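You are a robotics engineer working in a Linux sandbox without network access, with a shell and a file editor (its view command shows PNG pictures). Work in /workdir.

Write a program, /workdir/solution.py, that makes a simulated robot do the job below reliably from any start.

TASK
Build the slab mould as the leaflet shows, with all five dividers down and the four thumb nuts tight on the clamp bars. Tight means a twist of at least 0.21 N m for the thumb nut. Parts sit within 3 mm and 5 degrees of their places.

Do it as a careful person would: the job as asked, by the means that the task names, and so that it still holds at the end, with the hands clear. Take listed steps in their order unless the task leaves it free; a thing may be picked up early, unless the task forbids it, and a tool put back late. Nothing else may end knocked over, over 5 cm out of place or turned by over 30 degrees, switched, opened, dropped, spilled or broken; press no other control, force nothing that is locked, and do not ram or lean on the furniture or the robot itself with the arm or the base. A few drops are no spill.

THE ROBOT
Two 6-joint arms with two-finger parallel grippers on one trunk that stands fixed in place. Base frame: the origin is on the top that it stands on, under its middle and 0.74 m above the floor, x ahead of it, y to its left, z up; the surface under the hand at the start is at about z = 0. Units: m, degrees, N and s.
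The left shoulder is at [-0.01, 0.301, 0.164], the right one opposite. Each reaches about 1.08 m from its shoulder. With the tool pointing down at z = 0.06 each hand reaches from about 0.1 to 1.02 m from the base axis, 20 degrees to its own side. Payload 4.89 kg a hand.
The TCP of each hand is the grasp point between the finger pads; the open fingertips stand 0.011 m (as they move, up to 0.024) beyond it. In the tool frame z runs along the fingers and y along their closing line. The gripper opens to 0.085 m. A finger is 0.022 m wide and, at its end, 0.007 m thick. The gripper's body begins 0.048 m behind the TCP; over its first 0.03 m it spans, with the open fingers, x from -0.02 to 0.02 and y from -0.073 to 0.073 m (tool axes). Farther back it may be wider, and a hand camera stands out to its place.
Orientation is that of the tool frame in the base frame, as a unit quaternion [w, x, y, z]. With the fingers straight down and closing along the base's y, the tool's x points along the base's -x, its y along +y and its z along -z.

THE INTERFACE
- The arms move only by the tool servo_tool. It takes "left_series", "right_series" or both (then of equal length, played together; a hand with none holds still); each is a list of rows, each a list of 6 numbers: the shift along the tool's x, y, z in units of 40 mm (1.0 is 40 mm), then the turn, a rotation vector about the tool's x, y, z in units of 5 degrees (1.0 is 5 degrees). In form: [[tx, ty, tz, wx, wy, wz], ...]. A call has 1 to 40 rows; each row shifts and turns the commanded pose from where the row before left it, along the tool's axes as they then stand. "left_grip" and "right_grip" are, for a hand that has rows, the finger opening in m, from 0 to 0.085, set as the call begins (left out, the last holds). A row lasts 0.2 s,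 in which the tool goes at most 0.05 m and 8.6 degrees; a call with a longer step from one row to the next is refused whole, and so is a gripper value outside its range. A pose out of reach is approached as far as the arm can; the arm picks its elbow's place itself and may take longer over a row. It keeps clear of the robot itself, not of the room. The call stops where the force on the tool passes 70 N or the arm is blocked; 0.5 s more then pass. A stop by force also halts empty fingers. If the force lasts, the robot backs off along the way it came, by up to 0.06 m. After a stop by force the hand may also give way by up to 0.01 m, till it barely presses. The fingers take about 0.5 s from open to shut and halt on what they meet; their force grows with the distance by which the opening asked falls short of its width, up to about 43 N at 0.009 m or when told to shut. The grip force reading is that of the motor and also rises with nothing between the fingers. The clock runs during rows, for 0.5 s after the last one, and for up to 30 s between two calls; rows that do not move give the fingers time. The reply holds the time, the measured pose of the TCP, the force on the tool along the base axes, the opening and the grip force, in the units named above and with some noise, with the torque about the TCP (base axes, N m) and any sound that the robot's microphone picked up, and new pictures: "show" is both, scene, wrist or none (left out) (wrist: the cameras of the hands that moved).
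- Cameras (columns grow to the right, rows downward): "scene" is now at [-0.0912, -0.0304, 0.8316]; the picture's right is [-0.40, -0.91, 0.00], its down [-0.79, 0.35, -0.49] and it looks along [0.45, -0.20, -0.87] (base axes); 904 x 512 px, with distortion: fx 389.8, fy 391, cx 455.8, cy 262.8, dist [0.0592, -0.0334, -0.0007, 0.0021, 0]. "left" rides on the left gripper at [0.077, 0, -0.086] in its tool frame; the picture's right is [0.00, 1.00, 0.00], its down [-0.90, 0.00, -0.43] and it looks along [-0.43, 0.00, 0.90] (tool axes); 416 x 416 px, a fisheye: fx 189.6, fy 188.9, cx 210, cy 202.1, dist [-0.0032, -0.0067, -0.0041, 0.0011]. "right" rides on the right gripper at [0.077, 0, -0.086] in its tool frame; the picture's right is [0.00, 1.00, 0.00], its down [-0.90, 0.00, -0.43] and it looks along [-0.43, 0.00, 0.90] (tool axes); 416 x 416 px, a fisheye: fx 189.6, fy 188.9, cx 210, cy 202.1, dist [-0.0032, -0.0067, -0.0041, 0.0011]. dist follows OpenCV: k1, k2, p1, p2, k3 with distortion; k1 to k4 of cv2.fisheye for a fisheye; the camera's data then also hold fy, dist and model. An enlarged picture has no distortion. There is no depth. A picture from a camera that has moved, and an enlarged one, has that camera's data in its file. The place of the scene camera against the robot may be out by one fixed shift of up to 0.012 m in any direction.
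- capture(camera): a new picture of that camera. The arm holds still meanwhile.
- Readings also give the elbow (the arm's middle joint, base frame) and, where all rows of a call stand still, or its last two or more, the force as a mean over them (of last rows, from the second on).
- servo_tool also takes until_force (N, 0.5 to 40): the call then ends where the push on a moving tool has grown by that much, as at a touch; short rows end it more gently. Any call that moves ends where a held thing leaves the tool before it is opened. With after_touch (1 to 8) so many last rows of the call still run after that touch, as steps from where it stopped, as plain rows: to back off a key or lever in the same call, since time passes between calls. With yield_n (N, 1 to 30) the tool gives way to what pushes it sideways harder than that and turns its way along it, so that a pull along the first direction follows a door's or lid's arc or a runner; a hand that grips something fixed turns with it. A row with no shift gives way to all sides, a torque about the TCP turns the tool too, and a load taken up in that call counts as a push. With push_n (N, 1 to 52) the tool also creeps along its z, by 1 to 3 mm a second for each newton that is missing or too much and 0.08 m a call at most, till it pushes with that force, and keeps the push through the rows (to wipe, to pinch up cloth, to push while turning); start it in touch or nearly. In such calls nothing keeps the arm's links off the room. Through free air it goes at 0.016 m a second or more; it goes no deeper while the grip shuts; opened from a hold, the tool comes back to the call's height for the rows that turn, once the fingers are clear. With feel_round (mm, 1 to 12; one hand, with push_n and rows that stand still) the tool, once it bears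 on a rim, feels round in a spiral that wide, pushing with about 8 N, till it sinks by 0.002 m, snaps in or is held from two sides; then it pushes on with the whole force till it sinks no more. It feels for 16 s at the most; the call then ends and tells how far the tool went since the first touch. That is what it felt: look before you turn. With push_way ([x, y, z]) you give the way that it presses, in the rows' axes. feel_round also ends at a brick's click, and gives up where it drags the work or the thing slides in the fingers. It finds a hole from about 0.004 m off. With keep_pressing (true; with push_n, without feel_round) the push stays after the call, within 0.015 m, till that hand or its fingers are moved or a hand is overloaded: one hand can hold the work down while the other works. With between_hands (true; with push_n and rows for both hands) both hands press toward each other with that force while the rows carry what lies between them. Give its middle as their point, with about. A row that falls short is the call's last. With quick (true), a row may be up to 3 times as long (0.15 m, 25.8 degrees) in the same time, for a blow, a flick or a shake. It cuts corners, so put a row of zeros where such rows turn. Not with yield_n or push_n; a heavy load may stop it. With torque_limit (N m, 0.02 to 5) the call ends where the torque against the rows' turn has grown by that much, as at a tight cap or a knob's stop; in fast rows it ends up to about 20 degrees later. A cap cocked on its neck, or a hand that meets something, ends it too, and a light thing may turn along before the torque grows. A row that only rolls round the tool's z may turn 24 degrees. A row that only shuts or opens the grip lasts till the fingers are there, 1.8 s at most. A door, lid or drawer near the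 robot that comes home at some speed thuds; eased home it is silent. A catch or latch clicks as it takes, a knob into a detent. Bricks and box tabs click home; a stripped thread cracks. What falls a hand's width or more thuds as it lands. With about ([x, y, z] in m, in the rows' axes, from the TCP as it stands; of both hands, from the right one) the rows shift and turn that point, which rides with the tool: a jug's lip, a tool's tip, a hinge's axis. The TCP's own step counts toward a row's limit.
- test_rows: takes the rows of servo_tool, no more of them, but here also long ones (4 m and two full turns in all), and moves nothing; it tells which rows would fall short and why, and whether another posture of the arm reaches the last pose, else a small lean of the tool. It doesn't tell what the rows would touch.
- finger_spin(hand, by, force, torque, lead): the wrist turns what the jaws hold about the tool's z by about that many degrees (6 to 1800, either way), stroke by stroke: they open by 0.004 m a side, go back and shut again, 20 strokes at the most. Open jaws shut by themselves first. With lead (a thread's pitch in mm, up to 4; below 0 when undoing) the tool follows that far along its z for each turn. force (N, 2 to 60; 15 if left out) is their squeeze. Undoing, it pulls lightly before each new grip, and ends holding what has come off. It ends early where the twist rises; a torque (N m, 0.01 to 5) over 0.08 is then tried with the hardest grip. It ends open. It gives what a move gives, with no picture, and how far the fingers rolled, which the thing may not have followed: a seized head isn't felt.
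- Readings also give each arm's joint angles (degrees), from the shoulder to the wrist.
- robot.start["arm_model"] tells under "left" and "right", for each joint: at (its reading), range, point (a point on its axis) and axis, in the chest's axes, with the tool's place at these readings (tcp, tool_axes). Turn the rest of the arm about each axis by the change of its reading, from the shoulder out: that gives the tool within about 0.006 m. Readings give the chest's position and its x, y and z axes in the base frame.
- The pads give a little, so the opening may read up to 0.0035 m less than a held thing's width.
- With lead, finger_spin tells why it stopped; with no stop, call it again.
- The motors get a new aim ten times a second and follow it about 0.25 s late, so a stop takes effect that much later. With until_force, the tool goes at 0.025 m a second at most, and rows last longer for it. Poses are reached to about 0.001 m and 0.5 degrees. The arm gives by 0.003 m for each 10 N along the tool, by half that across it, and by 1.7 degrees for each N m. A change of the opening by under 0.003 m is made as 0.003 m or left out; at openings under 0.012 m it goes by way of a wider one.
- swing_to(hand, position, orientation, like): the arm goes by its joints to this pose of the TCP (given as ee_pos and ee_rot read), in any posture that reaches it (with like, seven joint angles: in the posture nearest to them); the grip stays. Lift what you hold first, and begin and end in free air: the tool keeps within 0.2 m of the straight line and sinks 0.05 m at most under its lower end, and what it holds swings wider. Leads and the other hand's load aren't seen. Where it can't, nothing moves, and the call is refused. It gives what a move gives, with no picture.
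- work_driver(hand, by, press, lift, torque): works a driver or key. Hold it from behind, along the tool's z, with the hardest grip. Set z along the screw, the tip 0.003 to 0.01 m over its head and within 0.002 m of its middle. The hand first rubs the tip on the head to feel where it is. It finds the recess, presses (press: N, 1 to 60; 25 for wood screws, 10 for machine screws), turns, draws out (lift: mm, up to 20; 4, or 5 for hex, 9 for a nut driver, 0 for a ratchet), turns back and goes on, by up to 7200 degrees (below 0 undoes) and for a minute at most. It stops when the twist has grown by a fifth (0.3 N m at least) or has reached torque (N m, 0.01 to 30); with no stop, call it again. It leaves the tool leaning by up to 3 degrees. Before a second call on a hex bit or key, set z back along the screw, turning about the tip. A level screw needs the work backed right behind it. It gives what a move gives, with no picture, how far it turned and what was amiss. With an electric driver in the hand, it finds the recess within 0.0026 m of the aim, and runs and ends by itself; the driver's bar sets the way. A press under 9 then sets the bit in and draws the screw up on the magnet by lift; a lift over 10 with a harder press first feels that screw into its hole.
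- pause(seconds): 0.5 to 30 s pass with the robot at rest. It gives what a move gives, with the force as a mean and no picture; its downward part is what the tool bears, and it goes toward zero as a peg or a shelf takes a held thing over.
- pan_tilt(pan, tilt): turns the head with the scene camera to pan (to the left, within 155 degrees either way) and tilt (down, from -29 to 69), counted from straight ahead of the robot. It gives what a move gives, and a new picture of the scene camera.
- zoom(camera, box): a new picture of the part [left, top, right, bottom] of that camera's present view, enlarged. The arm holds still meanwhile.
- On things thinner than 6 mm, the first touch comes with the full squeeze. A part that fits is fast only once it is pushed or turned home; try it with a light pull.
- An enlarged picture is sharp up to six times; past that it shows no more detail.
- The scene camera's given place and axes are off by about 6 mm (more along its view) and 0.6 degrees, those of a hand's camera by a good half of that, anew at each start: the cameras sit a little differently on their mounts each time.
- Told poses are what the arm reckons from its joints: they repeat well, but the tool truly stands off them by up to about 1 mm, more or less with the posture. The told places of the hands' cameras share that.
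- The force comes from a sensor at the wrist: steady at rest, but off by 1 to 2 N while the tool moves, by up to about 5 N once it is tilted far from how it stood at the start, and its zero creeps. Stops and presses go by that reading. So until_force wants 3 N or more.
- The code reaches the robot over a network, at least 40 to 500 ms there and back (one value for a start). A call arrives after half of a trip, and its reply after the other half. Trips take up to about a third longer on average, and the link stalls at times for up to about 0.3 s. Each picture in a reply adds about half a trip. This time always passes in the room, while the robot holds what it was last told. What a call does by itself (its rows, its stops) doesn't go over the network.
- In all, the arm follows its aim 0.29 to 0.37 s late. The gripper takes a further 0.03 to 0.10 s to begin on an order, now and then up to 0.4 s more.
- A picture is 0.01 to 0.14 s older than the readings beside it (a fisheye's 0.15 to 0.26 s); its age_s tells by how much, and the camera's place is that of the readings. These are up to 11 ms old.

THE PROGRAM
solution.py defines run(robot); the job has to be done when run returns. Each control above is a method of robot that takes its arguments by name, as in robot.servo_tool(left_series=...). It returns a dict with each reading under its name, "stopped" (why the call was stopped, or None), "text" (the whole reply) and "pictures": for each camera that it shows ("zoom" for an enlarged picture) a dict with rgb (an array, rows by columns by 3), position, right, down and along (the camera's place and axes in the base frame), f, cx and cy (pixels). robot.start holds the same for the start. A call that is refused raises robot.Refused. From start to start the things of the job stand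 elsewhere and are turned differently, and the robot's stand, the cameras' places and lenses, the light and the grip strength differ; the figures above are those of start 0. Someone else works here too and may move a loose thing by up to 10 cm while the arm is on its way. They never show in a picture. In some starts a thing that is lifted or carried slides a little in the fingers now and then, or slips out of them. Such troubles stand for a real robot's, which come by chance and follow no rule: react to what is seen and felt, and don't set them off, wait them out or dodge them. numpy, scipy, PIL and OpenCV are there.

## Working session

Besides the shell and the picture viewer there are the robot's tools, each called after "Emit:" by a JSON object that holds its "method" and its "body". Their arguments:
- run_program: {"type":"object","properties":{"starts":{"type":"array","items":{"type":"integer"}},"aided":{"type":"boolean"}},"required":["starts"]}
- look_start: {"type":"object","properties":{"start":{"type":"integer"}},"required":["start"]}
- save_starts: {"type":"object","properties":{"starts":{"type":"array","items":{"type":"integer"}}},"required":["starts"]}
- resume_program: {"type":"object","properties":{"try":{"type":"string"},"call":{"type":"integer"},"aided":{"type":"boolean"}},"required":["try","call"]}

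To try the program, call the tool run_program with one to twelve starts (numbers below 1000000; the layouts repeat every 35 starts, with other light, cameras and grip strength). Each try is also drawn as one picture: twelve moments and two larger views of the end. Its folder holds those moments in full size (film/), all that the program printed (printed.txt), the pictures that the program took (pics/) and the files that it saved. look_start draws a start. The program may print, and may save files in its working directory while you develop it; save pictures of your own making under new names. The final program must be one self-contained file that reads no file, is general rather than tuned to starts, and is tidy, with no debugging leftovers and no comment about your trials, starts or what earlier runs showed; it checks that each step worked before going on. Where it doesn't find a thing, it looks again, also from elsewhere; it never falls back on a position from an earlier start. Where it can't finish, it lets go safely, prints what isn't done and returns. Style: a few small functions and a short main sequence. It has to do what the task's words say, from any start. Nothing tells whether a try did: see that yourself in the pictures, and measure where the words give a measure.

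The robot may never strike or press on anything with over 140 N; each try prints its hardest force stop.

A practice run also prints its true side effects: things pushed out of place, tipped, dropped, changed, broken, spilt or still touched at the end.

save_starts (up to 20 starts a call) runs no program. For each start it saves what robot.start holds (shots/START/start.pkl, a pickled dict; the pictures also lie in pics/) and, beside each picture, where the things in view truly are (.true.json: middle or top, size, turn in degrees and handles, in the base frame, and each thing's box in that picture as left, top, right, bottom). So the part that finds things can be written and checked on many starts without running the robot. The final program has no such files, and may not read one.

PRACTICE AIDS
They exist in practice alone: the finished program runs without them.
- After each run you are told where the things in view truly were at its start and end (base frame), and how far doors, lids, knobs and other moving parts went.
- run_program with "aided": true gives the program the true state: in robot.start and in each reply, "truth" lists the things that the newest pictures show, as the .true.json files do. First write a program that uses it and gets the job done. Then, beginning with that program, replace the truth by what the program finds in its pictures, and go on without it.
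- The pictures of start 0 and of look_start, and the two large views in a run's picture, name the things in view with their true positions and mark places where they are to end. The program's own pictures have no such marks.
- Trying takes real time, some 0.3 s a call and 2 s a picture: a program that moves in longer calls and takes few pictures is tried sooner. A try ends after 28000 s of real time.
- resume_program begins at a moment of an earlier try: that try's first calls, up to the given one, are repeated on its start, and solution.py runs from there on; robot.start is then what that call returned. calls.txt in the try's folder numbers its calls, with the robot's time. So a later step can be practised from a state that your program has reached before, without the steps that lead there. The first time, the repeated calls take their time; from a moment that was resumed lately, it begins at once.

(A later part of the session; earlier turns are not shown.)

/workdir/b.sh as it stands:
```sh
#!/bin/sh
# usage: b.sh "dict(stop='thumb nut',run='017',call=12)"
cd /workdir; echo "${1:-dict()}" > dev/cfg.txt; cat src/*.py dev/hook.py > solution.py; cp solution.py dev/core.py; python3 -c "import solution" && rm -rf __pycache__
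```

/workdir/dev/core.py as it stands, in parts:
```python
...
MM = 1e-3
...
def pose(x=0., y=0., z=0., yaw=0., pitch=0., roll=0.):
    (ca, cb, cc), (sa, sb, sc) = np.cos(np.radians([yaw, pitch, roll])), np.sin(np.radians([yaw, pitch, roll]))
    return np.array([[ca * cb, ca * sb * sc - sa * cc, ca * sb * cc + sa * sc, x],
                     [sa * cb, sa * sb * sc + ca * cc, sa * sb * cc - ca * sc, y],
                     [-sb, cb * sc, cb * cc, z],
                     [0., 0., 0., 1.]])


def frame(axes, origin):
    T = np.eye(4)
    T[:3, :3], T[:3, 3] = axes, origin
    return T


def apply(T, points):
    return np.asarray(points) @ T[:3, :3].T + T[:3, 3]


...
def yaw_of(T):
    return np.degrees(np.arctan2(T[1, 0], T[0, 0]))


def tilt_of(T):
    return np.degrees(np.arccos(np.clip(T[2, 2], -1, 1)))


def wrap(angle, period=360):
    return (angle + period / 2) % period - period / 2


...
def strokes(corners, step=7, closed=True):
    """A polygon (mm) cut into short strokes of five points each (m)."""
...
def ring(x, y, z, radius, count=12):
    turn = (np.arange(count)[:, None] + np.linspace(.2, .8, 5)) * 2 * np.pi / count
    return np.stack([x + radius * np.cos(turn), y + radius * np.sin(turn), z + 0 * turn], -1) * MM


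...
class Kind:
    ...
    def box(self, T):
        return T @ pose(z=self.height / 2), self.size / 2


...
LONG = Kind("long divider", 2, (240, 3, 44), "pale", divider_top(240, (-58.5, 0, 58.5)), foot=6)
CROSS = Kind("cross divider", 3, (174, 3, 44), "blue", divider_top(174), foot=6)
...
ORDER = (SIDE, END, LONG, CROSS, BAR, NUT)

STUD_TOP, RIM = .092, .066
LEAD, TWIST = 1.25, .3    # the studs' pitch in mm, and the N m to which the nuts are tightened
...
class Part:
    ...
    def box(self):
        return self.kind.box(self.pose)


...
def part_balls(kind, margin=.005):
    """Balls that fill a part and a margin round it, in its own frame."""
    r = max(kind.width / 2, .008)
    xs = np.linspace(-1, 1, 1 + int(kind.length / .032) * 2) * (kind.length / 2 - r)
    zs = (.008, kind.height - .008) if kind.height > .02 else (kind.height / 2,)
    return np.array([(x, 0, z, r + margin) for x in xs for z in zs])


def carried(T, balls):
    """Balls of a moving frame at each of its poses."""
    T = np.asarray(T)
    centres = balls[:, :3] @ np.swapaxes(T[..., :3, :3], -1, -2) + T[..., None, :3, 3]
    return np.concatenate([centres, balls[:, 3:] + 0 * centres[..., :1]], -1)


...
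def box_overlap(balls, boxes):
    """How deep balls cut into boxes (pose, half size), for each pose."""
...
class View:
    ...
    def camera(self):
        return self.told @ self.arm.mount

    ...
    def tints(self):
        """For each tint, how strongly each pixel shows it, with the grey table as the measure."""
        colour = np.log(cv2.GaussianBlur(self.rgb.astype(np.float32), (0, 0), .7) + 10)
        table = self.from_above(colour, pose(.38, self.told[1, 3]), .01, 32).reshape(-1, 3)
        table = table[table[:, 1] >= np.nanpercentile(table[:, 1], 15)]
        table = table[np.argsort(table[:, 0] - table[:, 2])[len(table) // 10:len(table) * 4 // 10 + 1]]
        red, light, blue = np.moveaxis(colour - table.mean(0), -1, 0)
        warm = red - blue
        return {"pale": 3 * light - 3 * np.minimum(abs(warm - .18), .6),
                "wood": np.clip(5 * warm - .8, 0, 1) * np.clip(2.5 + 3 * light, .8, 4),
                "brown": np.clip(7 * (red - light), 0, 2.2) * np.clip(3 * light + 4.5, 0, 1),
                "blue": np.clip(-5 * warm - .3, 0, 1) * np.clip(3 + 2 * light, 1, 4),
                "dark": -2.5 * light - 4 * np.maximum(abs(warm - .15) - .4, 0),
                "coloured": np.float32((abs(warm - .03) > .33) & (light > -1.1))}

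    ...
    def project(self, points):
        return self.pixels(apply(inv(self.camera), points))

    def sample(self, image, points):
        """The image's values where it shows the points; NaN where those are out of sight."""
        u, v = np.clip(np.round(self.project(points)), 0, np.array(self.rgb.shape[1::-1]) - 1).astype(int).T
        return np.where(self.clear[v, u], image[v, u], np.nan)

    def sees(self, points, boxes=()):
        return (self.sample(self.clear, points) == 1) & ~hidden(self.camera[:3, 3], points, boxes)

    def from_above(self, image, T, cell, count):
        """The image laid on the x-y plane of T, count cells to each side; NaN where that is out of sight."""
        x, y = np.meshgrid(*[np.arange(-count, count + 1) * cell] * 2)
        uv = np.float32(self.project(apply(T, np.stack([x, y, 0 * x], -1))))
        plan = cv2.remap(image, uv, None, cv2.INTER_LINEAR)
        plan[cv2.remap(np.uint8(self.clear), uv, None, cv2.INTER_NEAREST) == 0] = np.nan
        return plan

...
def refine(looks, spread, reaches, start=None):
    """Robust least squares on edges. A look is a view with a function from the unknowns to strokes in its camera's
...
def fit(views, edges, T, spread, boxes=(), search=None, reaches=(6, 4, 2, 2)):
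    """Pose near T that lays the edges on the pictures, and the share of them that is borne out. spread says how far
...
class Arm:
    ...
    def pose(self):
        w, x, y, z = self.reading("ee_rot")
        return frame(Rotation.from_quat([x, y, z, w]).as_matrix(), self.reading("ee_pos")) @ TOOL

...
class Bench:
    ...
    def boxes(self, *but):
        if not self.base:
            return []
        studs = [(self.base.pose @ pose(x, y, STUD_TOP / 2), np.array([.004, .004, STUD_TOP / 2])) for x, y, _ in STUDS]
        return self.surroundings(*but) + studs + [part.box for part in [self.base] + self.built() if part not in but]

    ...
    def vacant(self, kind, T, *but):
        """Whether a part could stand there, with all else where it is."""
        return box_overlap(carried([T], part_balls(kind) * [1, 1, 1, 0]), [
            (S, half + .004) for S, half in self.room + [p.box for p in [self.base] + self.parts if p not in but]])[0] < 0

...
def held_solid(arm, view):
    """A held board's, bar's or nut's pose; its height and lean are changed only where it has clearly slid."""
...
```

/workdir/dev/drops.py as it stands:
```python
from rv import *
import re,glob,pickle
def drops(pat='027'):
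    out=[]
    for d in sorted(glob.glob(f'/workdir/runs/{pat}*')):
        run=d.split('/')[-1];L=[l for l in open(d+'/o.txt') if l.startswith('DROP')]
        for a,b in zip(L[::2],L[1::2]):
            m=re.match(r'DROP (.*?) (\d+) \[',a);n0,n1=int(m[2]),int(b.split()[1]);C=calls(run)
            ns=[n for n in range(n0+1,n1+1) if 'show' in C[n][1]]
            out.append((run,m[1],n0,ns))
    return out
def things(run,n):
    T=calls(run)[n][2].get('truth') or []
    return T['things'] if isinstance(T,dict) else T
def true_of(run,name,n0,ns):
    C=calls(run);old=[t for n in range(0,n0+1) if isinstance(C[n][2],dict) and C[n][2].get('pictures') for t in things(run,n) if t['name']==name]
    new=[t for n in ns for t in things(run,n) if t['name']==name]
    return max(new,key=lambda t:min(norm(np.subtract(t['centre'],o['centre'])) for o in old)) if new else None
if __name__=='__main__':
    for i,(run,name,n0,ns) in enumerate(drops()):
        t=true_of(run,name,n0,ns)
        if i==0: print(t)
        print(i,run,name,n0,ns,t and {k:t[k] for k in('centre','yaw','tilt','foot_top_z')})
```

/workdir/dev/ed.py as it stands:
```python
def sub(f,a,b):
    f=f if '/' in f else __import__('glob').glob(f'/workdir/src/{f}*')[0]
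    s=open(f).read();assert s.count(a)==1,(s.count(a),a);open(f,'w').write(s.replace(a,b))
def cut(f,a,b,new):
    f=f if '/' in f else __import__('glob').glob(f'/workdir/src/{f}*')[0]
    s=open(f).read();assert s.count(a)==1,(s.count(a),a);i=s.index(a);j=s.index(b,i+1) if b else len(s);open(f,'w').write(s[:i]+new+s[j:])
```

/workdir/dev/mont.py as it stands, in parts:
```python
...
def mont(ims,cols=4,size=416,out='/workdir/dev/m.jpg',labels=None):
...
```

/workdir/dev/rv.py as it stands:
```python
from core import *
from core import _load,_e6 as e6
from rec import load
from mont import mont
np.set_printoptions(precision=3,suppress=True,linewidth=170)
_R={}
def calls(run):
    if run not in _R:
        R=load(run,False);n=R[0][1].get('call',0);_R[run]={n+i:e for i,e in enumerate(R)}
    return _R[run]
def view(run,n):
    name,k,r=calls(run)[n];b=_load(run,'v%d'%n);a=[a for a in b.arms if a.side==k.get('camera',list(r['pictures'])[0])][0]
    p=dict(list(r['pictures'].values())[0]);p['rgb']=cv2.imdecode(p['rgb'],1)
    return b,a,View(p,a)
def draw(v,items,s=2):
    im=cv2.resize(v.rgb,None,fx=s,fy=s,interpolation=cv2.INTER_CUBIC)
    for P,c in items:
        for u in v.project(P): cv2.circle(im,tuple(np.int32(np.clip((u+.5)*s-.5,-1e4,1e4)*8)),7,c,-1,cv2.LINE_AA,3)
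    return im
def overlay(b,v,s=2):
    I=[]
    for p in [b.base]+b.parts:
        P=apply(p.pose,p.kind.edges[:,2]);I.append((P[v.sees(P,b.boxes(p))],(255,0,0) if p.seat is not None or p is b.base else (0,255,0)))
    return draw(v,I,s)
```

```bash
cd /workdir/dev && cat > zn.py <<'E'
from drops import *
D=drops();ims=[];lab=[]
for i,(run,name,n0,ns) in enumerate(D):
    C=calls(run)
    for n in range(n0-5,n0):
        if C[n][0]=='zoom' and 'nut' in name:
            b,a,v=view(run,n);k=a.held.kind;_,_,v0=view(run,n-1)
            t=min([t for t in things(run,n-1) if t['name']==name],key=lambda t:norm(t['centre']-v.hand[:3,3]))
            tr=(apply(inv(v.hand),t['centre'])-[0,0,.0085])*1e3
            T0,s0=held_solid(a,v0)
            T=v.hand@frame(a.hold[:3,:3],(tr[0]*1e-3,a.hold[1,3],tr[2]*1e-3))
            out=[]
            for z,r,sel in((17,14.6,0),(17,4.6,0),(6,15,1)):
                E=ring(0,0,0,1000,48)
                if sel: E=E[E[:,2,0]<-.55]
                elif r>10: E=E[abs(E[:,2,0])>.35]
                x,g=refine([(v,lambda x:apply(inv(v.camera)@T0,E*(r+x[0]*(1-sel))*MM+np.array([x[1]*(1-sel),x[2],z+x[0]*sel])*MM))],[1,1,1],(10,6,4,4))
                out+=[(z if sel else r)+x[0],x[1],x[2],g.mean()]
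            print(i,'true',tr[[0,2]].round(1),'held',((inv(v.hand)@T0)[[0,2],3]*1e3).round(1),'%.2f'%s0,np.round(out,2))
            ims.append(np.uint8(255*(v.rgb[20:330,50:360]/255)**.5));lab.append(i)
mont(ims,5,310,labels=lab)
E
python3 zn.py
```

```text
0 true [  0.5 -28.5] held [  0.5 -28.8] 0.91 [14.41  1.05  1.06  0.89  4.34  0.52  1.03  0.81  7.64  0.    0.1   0.5 ]
7 true [  0.4 -28.5] held [  1.7 -29.1] 0.94 [14.4   0.73 -0.2   0.83  4.35  0.25 -0.22  0.9   7.24  0.   -0.15  0.62]
9 true [  0.6 -28.4] held [  1.4 -29. ] 0.97 [14.64  0.6   0.04  0.97  4.52 -0.05  0.23  0.81  6.66  0.    0.17  0.69]
11 true [ -1.7 -29.3] held [ -0.3 -29.2] 0.97 [14.47  0.98  0.64  0.97  4.39  0.45  0.6   0.98  7.86  0.    0.58  0.56]
14 true [ -0.1 -28.6] held [  0.3 -29.3] 0.97 [14.55  0.64  0.33  0.94  5.04  0.76  0.25  0.83  6.82  0.    0.34  0.62]
15 true [ -2.3 -29.7] held [ -1.1 -29.6] 0.91 [14.57  0.74  0.43  0.78  4.36  0.19  0.54  0.88  7.34  0.    0.44  0.56]
22 true [ -0.2 -28.7] held [  0.8 -29.2] 0.94 [14.82  0.41  0.39  0.67  4.38  0.18  0.01  1.    6.89  0.    0.18  0.56]
24 true [ -1.4 -28.9] held [ -0.2 -29.1] 0.97 [14.54  0.55  0.82  1.    4.47  0.16  0.28  0.54  6.73  0.    0.74  0.62]
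26 true [ -2.6 -28.8] held [  1.3 -31.7] 0.97 [14.84  0.8   0.29  0.81  4.48  0.24  0.31  0.94  5.8   0.    0.5   0.75]
29 true [ -0.5 -29.4] held [  0.8 -29.6] 0.88 [14.75  0.81  0.5   0.72  4.38  0.59  0.22  0.96  7.67  0.    0.41  0.56]
```

View /workdir/dev/m.jpg

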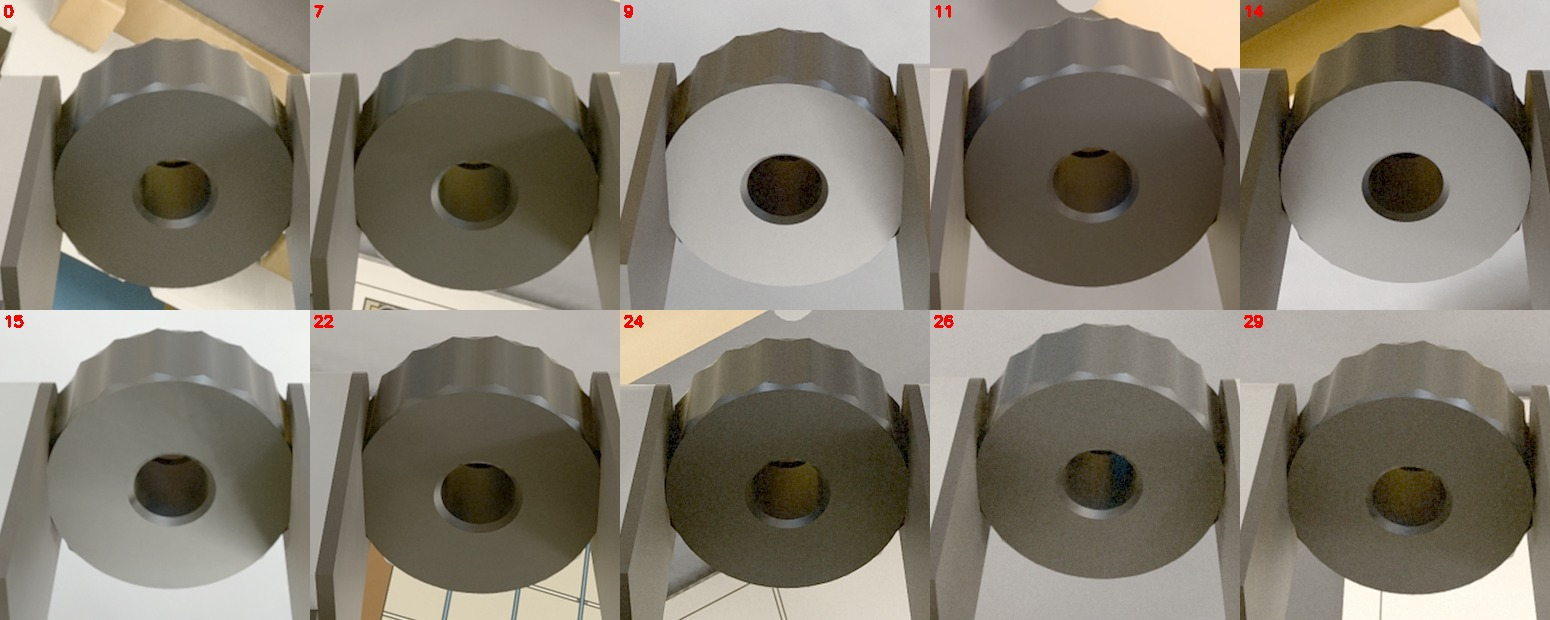

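```bash
cd /workdir && cat > src/27_fallen.py <<'E'
# ---------------------------------------------------------------- finding a part that lies anyhow

ANY_WAY = dict(x=.004, y=.004, z=.004, yaw=3, pitch=3, roll=8)


class Sketch:
    """The straight edges in a picture, as a camera at its place that looks straight down would show them."""
    FOCAL, HALF, TURNS = 220, 340, 18

    def __init__(self, view, tint):
        self.eye = view.camera[:3, 3]
        plan, tinted = (view.from_above(image, pose(*self.eye[:2]), self.eye[2] / self.FOCAL, self.HALF)
                        for image in (view.image, view.tints[tint]))
        unseen, tinted = (cv2.dilate(np.uint8(mask), np.ones((7, 7))) > 0 for mask in (np.isnan(tinted), tinted > .6))
        detector = cv2.createLineSegmentDetector(quant=1.)
        found = [detector.detect(np.uint8(np.nan_to_num(plan[..., k]).clip(0, 255)))[0] for k in (0, 2)]
        blank, self.lines = np.ones((self.TURNS, *unseen.shape), np.uint8), []
        for a, b in (line.reshape(2, 2) for lines in found if lines is not None for line in lines):
            u, v = np.linspace(a, b, 9).astype(int).clip(0, 2 * self.HALF).T
            for k in (-1, 0, 1):
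                cv2.line(blank[(self.turn(b - a) + k) % self.TURNS], np.int32(a * 8), np.int32(b * 8), 0, shift=3)
            if norm(b - a) > 25 and (tinted & ~unseen)[v, u].mean() > .6:
                self.lines.append(np.c_[(np.array([a, b]) - self.HALF) / self.FOCAL, [-1, -1]])
        self.nearness = np.array([np.exp(-(cv2.distanceTransform(b, cv2.DIST_L2, 3).clip(0, 9) / 1.8) ** 2) for b in blank])
        self.nearness[:, np.pad(unseen[1:-1, 1:-1], 1, constant_values=True)] = .4

    def turn(self, way):
        return np.round(np.arctan2(way[..., 1], way[..., 0]) / np.pi * self.TURNS).astype(int) % self.TURNS

    def support(self, starts, ends, count=8):
        """How well lines in space lie on edges of the picture."""
        a, b = ((p - self.eye)[..., :2] / (self.eye - p)[..., 2:] * self.FOCAL + self.HALF + .5 for p in (starts, ends))
        turn = self.turn(b - a)
        points = ((a + (b - a) * (i + .5) / count).astype(int).clip(0, 2 * self.HALF) for i in range(count))
        return sum(self.nearness[turn, p[..., 1], p[..., 0]] for p in points) / count


def rods(sketches):
    """Straight edges in space that all pictures bear out, as (start, end), the best first."""
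    found = []
    for sketch in sketches:
        for rays in sketch.lines:
            heights = np.mgrid[0:.11:.003, 0:.11:.003].reshape(2, -1)
            a, b = sketch.eye + rays[:, None] * (sketch.eye[2] - heights)[..., None]
            length = norm(b - a, axis=1)
            score = np.mean([other.support(a, b) for other in sketches], 0) - .4 * abs(b - a)[:, 2] / length
            for _ in range(2):
                i = score.argmax()
                found.append((score[i] + length[i], a[i], b[i]))
                score[abs((a + b)[:, 2] - (a + b)[i, 2]) < .024] = 0
    return [rod for _, *rod in sorted(found, key=lambda f: -f[0])]


def box_edges(kind):
    """The twelve edges of a part's box: their ends, and the outward normals of the two faces that meet there."""
    axes = [np.roll(np.eye(3), -k, 0) * [[1], [a], [b]] for k in range(3) for a in (-1, 1) for b in (-1, 1)]
    along, one, other = np.swapaxes(axes, 0, 1)
    return np.stack([(one + other + s * along + [0, 0, 1]) * kind.size / 2 for s in (-1, 1)], 1), np.stack([one, other], 1)


def outline_support(sketches, kind, poses):
    """For each pose, how well the edges of the part's box that face the cameras lie on edges of the pictures."""
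    ends, normals = box_edges(kind)
    a, b = (ends[:, k] @ np.swapaxes(poses[:, :3, :3], 1, 2) + poses[:, None, :3, 3] for k in (0, 1))
    total = weights = 0
    for sketch in sketches:
        eye = (sketch.eye - poses[:, None, :3, 3]) @ poses[:, :3, :3] - ends[:, 0]
        weight = ((eye[:, :, None] * normals).sum(-1).max(-1) > 0) * np.minimum(np.repeat(kind.size, 4), .05)
        total, weights = total + (weight * sketch.support(a, b)).sum(1), weights + weight.sum(1)
    return total / weights


def along_rod(sketches, kind, a, b):
    """The best pose of a part that has one of its long edges on a rod."""
    (x, y, z), spare = b - a, max(kind.length - norm(b - a), 0) / 2 + .006
    rod = pose(*(a + b) / 2, np.degrees(np.arctan2(y, x)), -np.degrees(np.arctan2(z, np.hypot(x, y))))
    rolls = np.array([rod @ pose(roll=roll) @ pose(y=s * kind.width / 2) for roll in range(0, 360, 9) for s in (-1, 1)])
    rolls = rolls[[apply(T, box_edges(kind)[0][:4].mean(1))[:, 2].min() > -.008 for T in rolls]]
    poses = (rolls[:, None] @ np.array([pose(x) for x in np.arange(-spare, spare, .004)])).reshape(-1, 4, 4)
    score = outline_support(sketches, kind, poses)
    return score.max(), poses[score.argmax()]


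def right_way_up(views, kind, T):
    """Of a box's two poses, the one with a divider's slots where the pictures show them, else with its top up."""
    def merit(S):
        slots = apply(S, np.reshape(SLOTS.get(kind, ()), (-1, 1, 3)) + np.outer([-1, 0, 1], [.006, 0, 0]))
        marks = [norm(np.diff(cv2.remap(view.image, np.float32([view.project(slot)]), None, cv2.INTER_LINEAR)[0], axis=0), axis=1).min()
                 for view in views for slot in slots if view.sees(slot).all()]
        return np.minimum(marks, 40).sum() / (len(marks) + 1) + 3 * S[2, 2]
    return max(T, T @ pose(z=kind.height, pitch=180), key=merit)


def find_lying(views, kind, boxes, vacant):
    """The pose of a board, bar or divider that may lie in any way, or None."""
    sketches = [Sketch(view, kind.tint) for view in views]
    loose = [rod for rod in rods(sketches) if box_overlap(np.c_[rod, [.004] * 2][:, None], boxes).min() < 0]
    guesses = sorted((along_rod(sketches, kind, *rod) for rod in loose[:50]), key=lambda guess: -guess[0])
    edges = np.concatenate([strokes(ends / MM, closed=False) for ends in box_edges(kind)[0]])
    found = []
    for T in [T for _, T in guesses if vacant(T)][:10]:
        for reaches in ((4, 3, 2), (2, 2)):
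            T, share = fit(views, edges, T, ANY_WAY, boxes + [kind.box(T)], reaches=reaches)
        middle = apply(T, np.outer(np.linspace(-.4, .4, 9), kind.size * [1, 0, 0]) + [0, 0, .6 * kind.height])
        tint = np.concatenate([view.sample(view.tints[kind.tint], middle[view.sees(middle, boxes)]) for view in views] + [[0]])
        found.append((share * outline_support(sketches, kind, T[None])[0] * np.mean(tint > .4) ** .5 * vacant(T), T))
    trust, T = max(found, key=lambda f: f[0], default=(0, None))
    return right_way_up(views, kind, T) if trust > .35 else None


E
cd dev && python3 - <<'E'
from ed import *
sub('10','''STUD_TOP, RIM =''','''SLOTS = {LONG: [(x, 0, .033) for x in (-.0585, 0, .0585)], CROSS: [(x, 0, .011) for x in (-.028, .028)]}
STUD_TOP, RIM =''')
E
cd .. && ./b.sh && cd dev && cat > f0.py <<'E'
from drops import *
import sys,time,core
D=drops();ims=[];lab=[]
def vac(b,k):
    def f(T):
        P=carried([T],part_balls(k)*[1,1,1,0])
        return box_overlap(P,[(S,h+.001) for S,h in b.room+[p.box for p in [b.base]+b.parts]])[0]<0 and P[0,:,2].min()>-.004
    return f
_max=max
def mx(*a,**k):
    if 'default' in k: core._f=sorted(a[0],key=lambda f:-f[0])
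    return _max(*a,**k)
core.max=mx
for i in eval(sys.argv[1]):
    run,name,n0,ns=D[i]
    if 'nut' in name: continue
    t=true_of(*D[i]);V=[view(run,n) for n in ns];b=V[-1][0];V=[v for _,_,v in V];k=[k for k in ORDER if k.name==name][0]
    t0=time.time();T=find_lying(V,k,b.boxes(),vac(b,k));F=core._f
    if not F: print(i,name,'none');continue
    S=F[0][1] if T is None else T;c=k.box(S)[0][:3,3];oth=[f[0] for f in F if norm(k.box(f[1])[0][:3,3]-c)>.008]
    print(i,name,'trust %.2f next %.2f'%(F[0][0],(oth+[0])[0]),'err',((c-t['centre'])*1e3).round(1),'yaw %.1f'%wrap(yaw_of(S)-t['yaw'],180),'tilt %.0f/%d'%(tilt_of(S),t['tilt']),'%.1fs'%(time.time()-t0))
    v=min(V,key=lambda v:norm(v.project(np.array(t['centre']))-[208,150]));E=np.concatenate([strokes(e/MM,closed=False) for e in box_edges(k)[0]])[:,2]
    im=draw(v,[(apply(S,E),(255,0,0)),(apply(S,k.edges[:,2]),(0,255,0))]);ims.append(cv2.getRectSubPix(im,(440,440),tuple(map(float,2*v.project(np.array(t['centre']))))));lab.append(i)
mont(ims,5,320,labels=lab)
E
python3 f0.py "range(30)"
```

```text
1 end board trust 0.60 next 0.24 err [ 0.3 -0.2 -2.8] yaw 0.2 tilt 1/0 3.5s
2 side board trust 0.71 next 0.00 err [-0.6 -0.5  0.3] yaw 0.0 tilt 68/67 3.3s
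3 long divider trust 0.55 next 0.48 err [113.7 203.6  12.7] yaw 63.7 tilt 71/90 3.3s
4 cross divider trust 0.00 next 0.00 err [-0.6 -0.4 -1.6] yaw -0.1 tilt 90/90 3.0s
5 clamp bar trust 0.64 next 0.00 err [-5.9 -0.6  3.4] yaw 0.4 tilt 10/10 3.1s
6 end board trust 0.76 next 0.41 err [-0.2 -0.8 -0.6] yaw 0.2 tilt 81/100 3.2s
8 long divider trust 0.84 next 0.00 err [-0.3  0.1  0. ] yaw 0.3 tilt 88/89 3.6s
10 long divider trust 0.00 next 0.00 err [  1.9 -61.5  -1.2] yaw 4.1 tilt 171/0 3.9s
12 cross divider trust 0.89 next 0.00 err [-0.6 -0.2 -0.5] yaw 0.5 tilt 88/90 2.6s
13 clamp bar trust 0.69 next 0.00 err [-0.8 -1.4  0.2] yaw 0.4 tilt 2/0 3.2s
16 end board trust 0.88 next 0.00 err [-1.1  0.3  0.5] yaw 0.1 tilt 88/90 3.3s
17 side board trust 0.81 next 0.00 err [0.1 0.2 0. ] yaw 0.6 tilt 1/0 3.5s
18 long divider trust 0.78 next 0.00 err [-1.1 -0.2  0.5] yaw 0.7 tilt 90/90 3.1s
19 cross divider trust 0.00 next 0.00 err [-0.6 -0.7 -1.2] yaw 0.4 tilt 91/90 3.0s
20 clamp bar trust 0.76 next 0.00 err [-0.4  0.4  0.4] yaw -0.1 tilt 1/180 2.8s
21 end board trust 0.38 next 0.34 err [-6.8  1.6  1.2] yaw -4.7 tilt 86/90 2.9s
23 long divider trust 0.85 next 0.56 err [-0.1 -0.4  0. ] yaw -0.0 tilt 91/90 3.1s
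25 long divider trust 0.80 next 0.35 err [0.  0.1 1. ] yaw 0.1 tilt 77/76 4.2s
27 cross divider trust 0.72 next 0.00 err [0.3 0.  0.7] yaw 0.5 tilt 130/132 2.8s
28 clamp bar trust 0.73 next 0.00 err [ 0.4 -0.1  0.2] yaw 0.2 tilt 4/0 3.7s
```

View /workdir/dev/m.jpg

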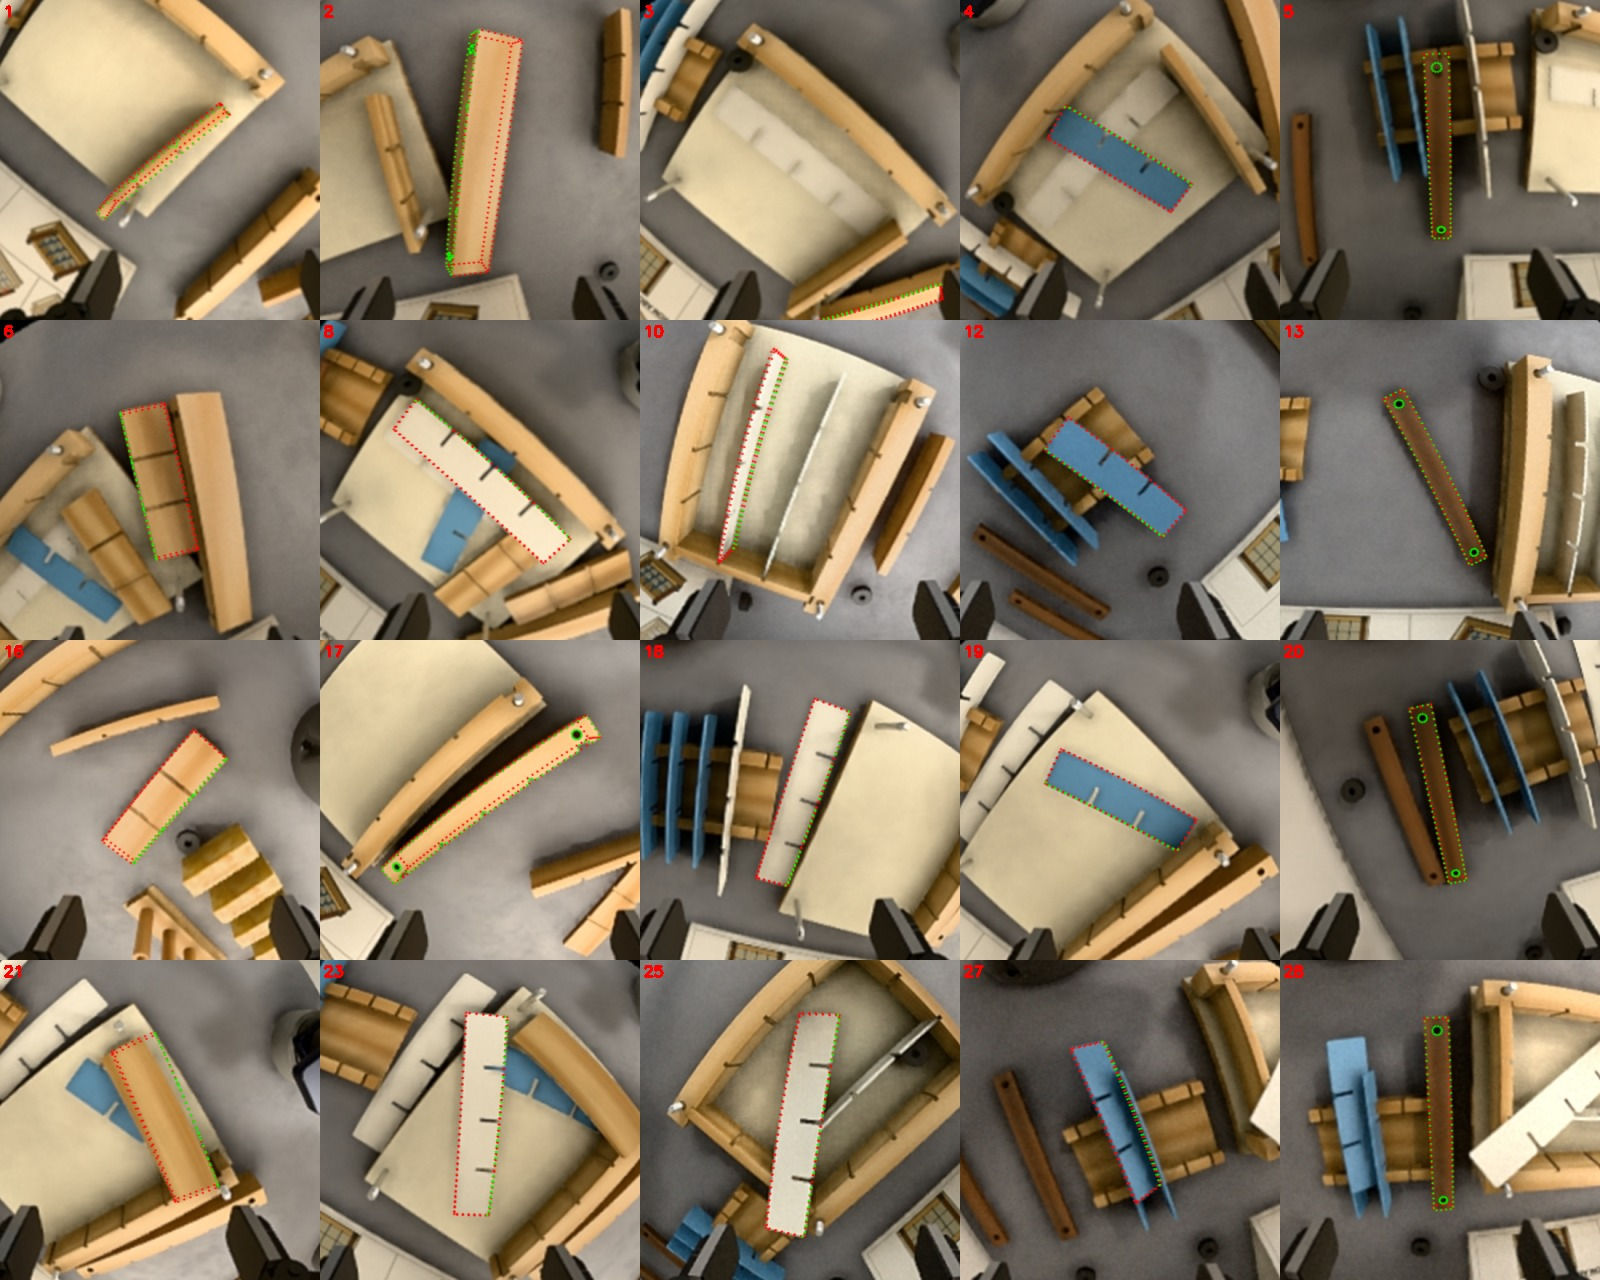

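```bash
cd /workdir/dev && python3 - <<'E'
from ed import *
cut('27','def find_lying',None,'''def sunk(points, boxes):
    """The share of the points that lie well inside the boxes or under the table."""
    cores = [(T, np.maximum(half - .004, .004)) for T, half in boxes]
    return np.mean((box_overlap(np.c_[points, np.zeros(len(points))][:, None], cores) < 0) | (points[:, 2] < -.004))


def find_lying(views, kind, boxes):
    """Poses, as (trust, pose), of a board, bar or divider that may lie in any way and is none of the boxes."""
    sketches, inside = [Sketch(view, kind.tint) for view in views], part_balls(kind)[:, :3]
    known = [(T, half + .002) for T, half in boxes if half[1] < .1]
    new = [rod for rod in rods(sketches) if box_overlap(np.c_[rod, [0, 0]][:, None], known).min() < 0]
    guesses = sorted((along_rod(sketches, kind, *rod) for rod in new[:90]), key=lambda guess: -guess[0])
    edges = np.concatenate([strokes(ends / MM, closed=False) for ends in box_edges(kind)[0]])
    for T in [T for _, T in guesses if sunk(apply(T, inside), boxes) < .2][:16]:
        for reaches in ((5, 3, 2), (3, 2, 2)):
            T, share = fit(views, edges, T, ANY_WAY, boxes + [kind.box(T)], reaches=reaches)
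        tint = np.concatenate([view.sample(view.tints[kind.tint], apply(T, inside)) for view in views])
        if sunk(apply(T, inside), boxes) < .1:
            trust = share * outline_support(sketches, kind, T[None])[0] * (sum(tint > .4) / (sum(tint == tint) + 1)) ** .5
            yield trust, right_way_up(views, kind, T)


''')
sub('20','''"pale": 3 * light - 3 * np.minimum(abs(warm - .18), .6),''','''"pale": 3 * light - 3 * np.minimum(abs(warm - .18), .6),
                "white": (3 * light + 1) * (abs(warm - .18) < .33),''')
s=open('../src/27_fallen.py').read().replace('Sketch(view, kind.tint)','Sketch(view, name)').replace('view.tints[kind.tint]','view.tints[name]').replace('    sketches, inside =','    name = "white" if kind is LONG else kind.tint\n    sketches, inside =');open('../src/27_fallen.py','w').write(s)
s=open('f0.py').read()
i=s.index('def vac');j=s.index('for i in eval')
s=s[:i]+s[j:]
s=s.replace("T=find_lying(V,k,b.boxes(),vac(b,k));F=core._f","F=sorted(find_lying(V,k,b.boxes()),key=lambda f:-f[0]);T=None")
open('f0.py','w').write(s)
E
cd .. && ./b.sh && cd dev && python3 f0.py "range(30)"
```

```text
1 end board trust 0.63 next 0.00 err [-21.  267.6 -17.2] yaw -11.3 tilt 1/0 4.7s
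2 side board trust 0.45 next 0.00 err [-163.4 -196.3   17.7] yaw -65.0 tilt 1/67 4.6s
3 long divider none
4 cross divider trust 0.52 next 0.00 err [ -10.9 -293.8    7. ] yaw -4.5 tilt 2/90 4.2s
5 clamp bar none
6 end board trust 0.22 next 0.00 err [ 36.4 -53.5  -7.8] yaw 22.8 tilt 90/100 4.1s
8 long divider none
10 long divider trust 0.00 next 0.00 err [ 215.6 -165.3   26.3] yaw 89.7 tilt 146/0 5.5s
12 cross divider trust 0.61 next 0.58 err [-60.  -94.    2.7] yaw -11.7 tilt 1/90 4.2s
13 clamp bar trust 0.52 next 0.50 err [ -9.4 289.4  53.5] yaw -26.1 tilt 7/0 4.6s
16 end board trust 0.76 next 0.35 err [-35.7 -89.2  19. ] yaw -35.3 tilt 1/90 4.2s
17 side board none
18 long divider trust 0.43 next 0.00 err [  9.8 -79.   27.3] yaw 8.2 tilt 1/90 3.8s
19 cross divider trust 0.00 next 0.00 err [ -1.3   2.  -10. ] yaw 0.7 tilt 99/90 3.9s
20 clamp bar trust 0.70 next 0.00 err [ -4.8 -41.5  -1. ] yaw 6.9 tilt 1/180 4.1s
21 end board none
23 long divider none
25 long divider none
27 cross divider trust 0.63 next 0.40 err [39.3 17.9 -9.6] yaw 0.5 tilt 0/132 4.4s
28 clamp bar trust 0.63 next 0.42 err [ -41.4 -307.2  -24. ] yaw 2.4 tilt 2/0 5.2s
```

```bash
cd /workdir/dev && python3 - <<'E'
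from ed import *
sub('27','cores) < 0)','cores) > 0)')
E
cd .. && ./b.sh && cd dev && python3 f0.py "range(30)"
```

```text
1 end board trust 0.60 next 0.32 err [ 0.3 -0.2 -2.8] yaw 0.2 tilt 1/0 5.4s
2 side board trust 0.71 next 0.00 err [-0.6 -0.5  0.3] yaw 0.0 tilt 68/67 5.3s
3 long divider trust 0.75 next 0.56 err [ 0.5  0.6 -2. ] yaw 0.2 tilt 95/90 5.2s
4 cross divider trust 0.81 next 0.00 err [-0.6 -0.4 -1.5] yaw -0.1 tilt 90/90 4.8s
5 clamp bar trust 0.65 next 0.00 err [-11.2  -1.2   2.5] yaw 0.5 tilt 10/10 4.8s
6 end board trust 0.77 next 0.00 err [-0.2 -0.8 -0.6] yaw 0.2 tilt 81/100 4.9s
8 long divider trust 0.85 next 0.57 err [-0.3  0.1  0. ] yaw 0.4 tilt 89/89 5.5s
10 long divider trust 0.61 next 0.48 err [ 0.3 -0.6 -0.8] yaw 0.3 tilt 0/0 6.1s
12 cross divider trust 0.90 next 0.00 err [-0.6 -0.3 -0.5] yaw 0.5 tilt 87/90 4.5s
13 clamp bar trust 0.65 next 0.00 err [-0.8 -1.4  0.2] yaw 0.4 tilt 2/0 5.3s
16 end board trust 0.89 next 0.00 err [-1.1  0.3  0.6] yaw 0.1 tilt 88/90 5.0s
17 side board trust 0.81 next 0.00 err [0.1 0.2 0. ] yaw 0.6 tilt 1/0 6.5s
18 long divider trust 0.83 next 0.00 err [-1.1 -0.2  0.5] yaw 0.7 tilt 90/90 4.6s
19 cross divider trust 0.85 next 0.00 err [-0.6 -0.7 -1.2] yaw 0.4 tilt 89/90 4.5s
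20 clamp bar trust 0.71 next 0.00 err [-0.5  0.5  0.4] yaw -0.1 tilt 0/180 4.6s
21 end board trust 0.72 next 0.29 err [-0.3 -0.6  0.6] yaw 0.6 tilt 88/90 4.4s
23 long divider trust 0.85 next 0.64 err [-0.1 -0.4  0. ] yaw -0.0 tilt 91/90 4.5s
25 long divider trust 0.80 next 0.34 err [0.  0.1 1. ] yaw 0.1 tilt 77/76 5.5s
27 cross divider trust 0.72 next 0.29 err [ 0.3 -0.   0.6] yaw 0.4 tilt 130/132 4.5s
28 clamp bar trust 0.75 next 0.00 err [0.5 0.5 0.5] yaw 0.1 tilt 3/0 5.3s
```

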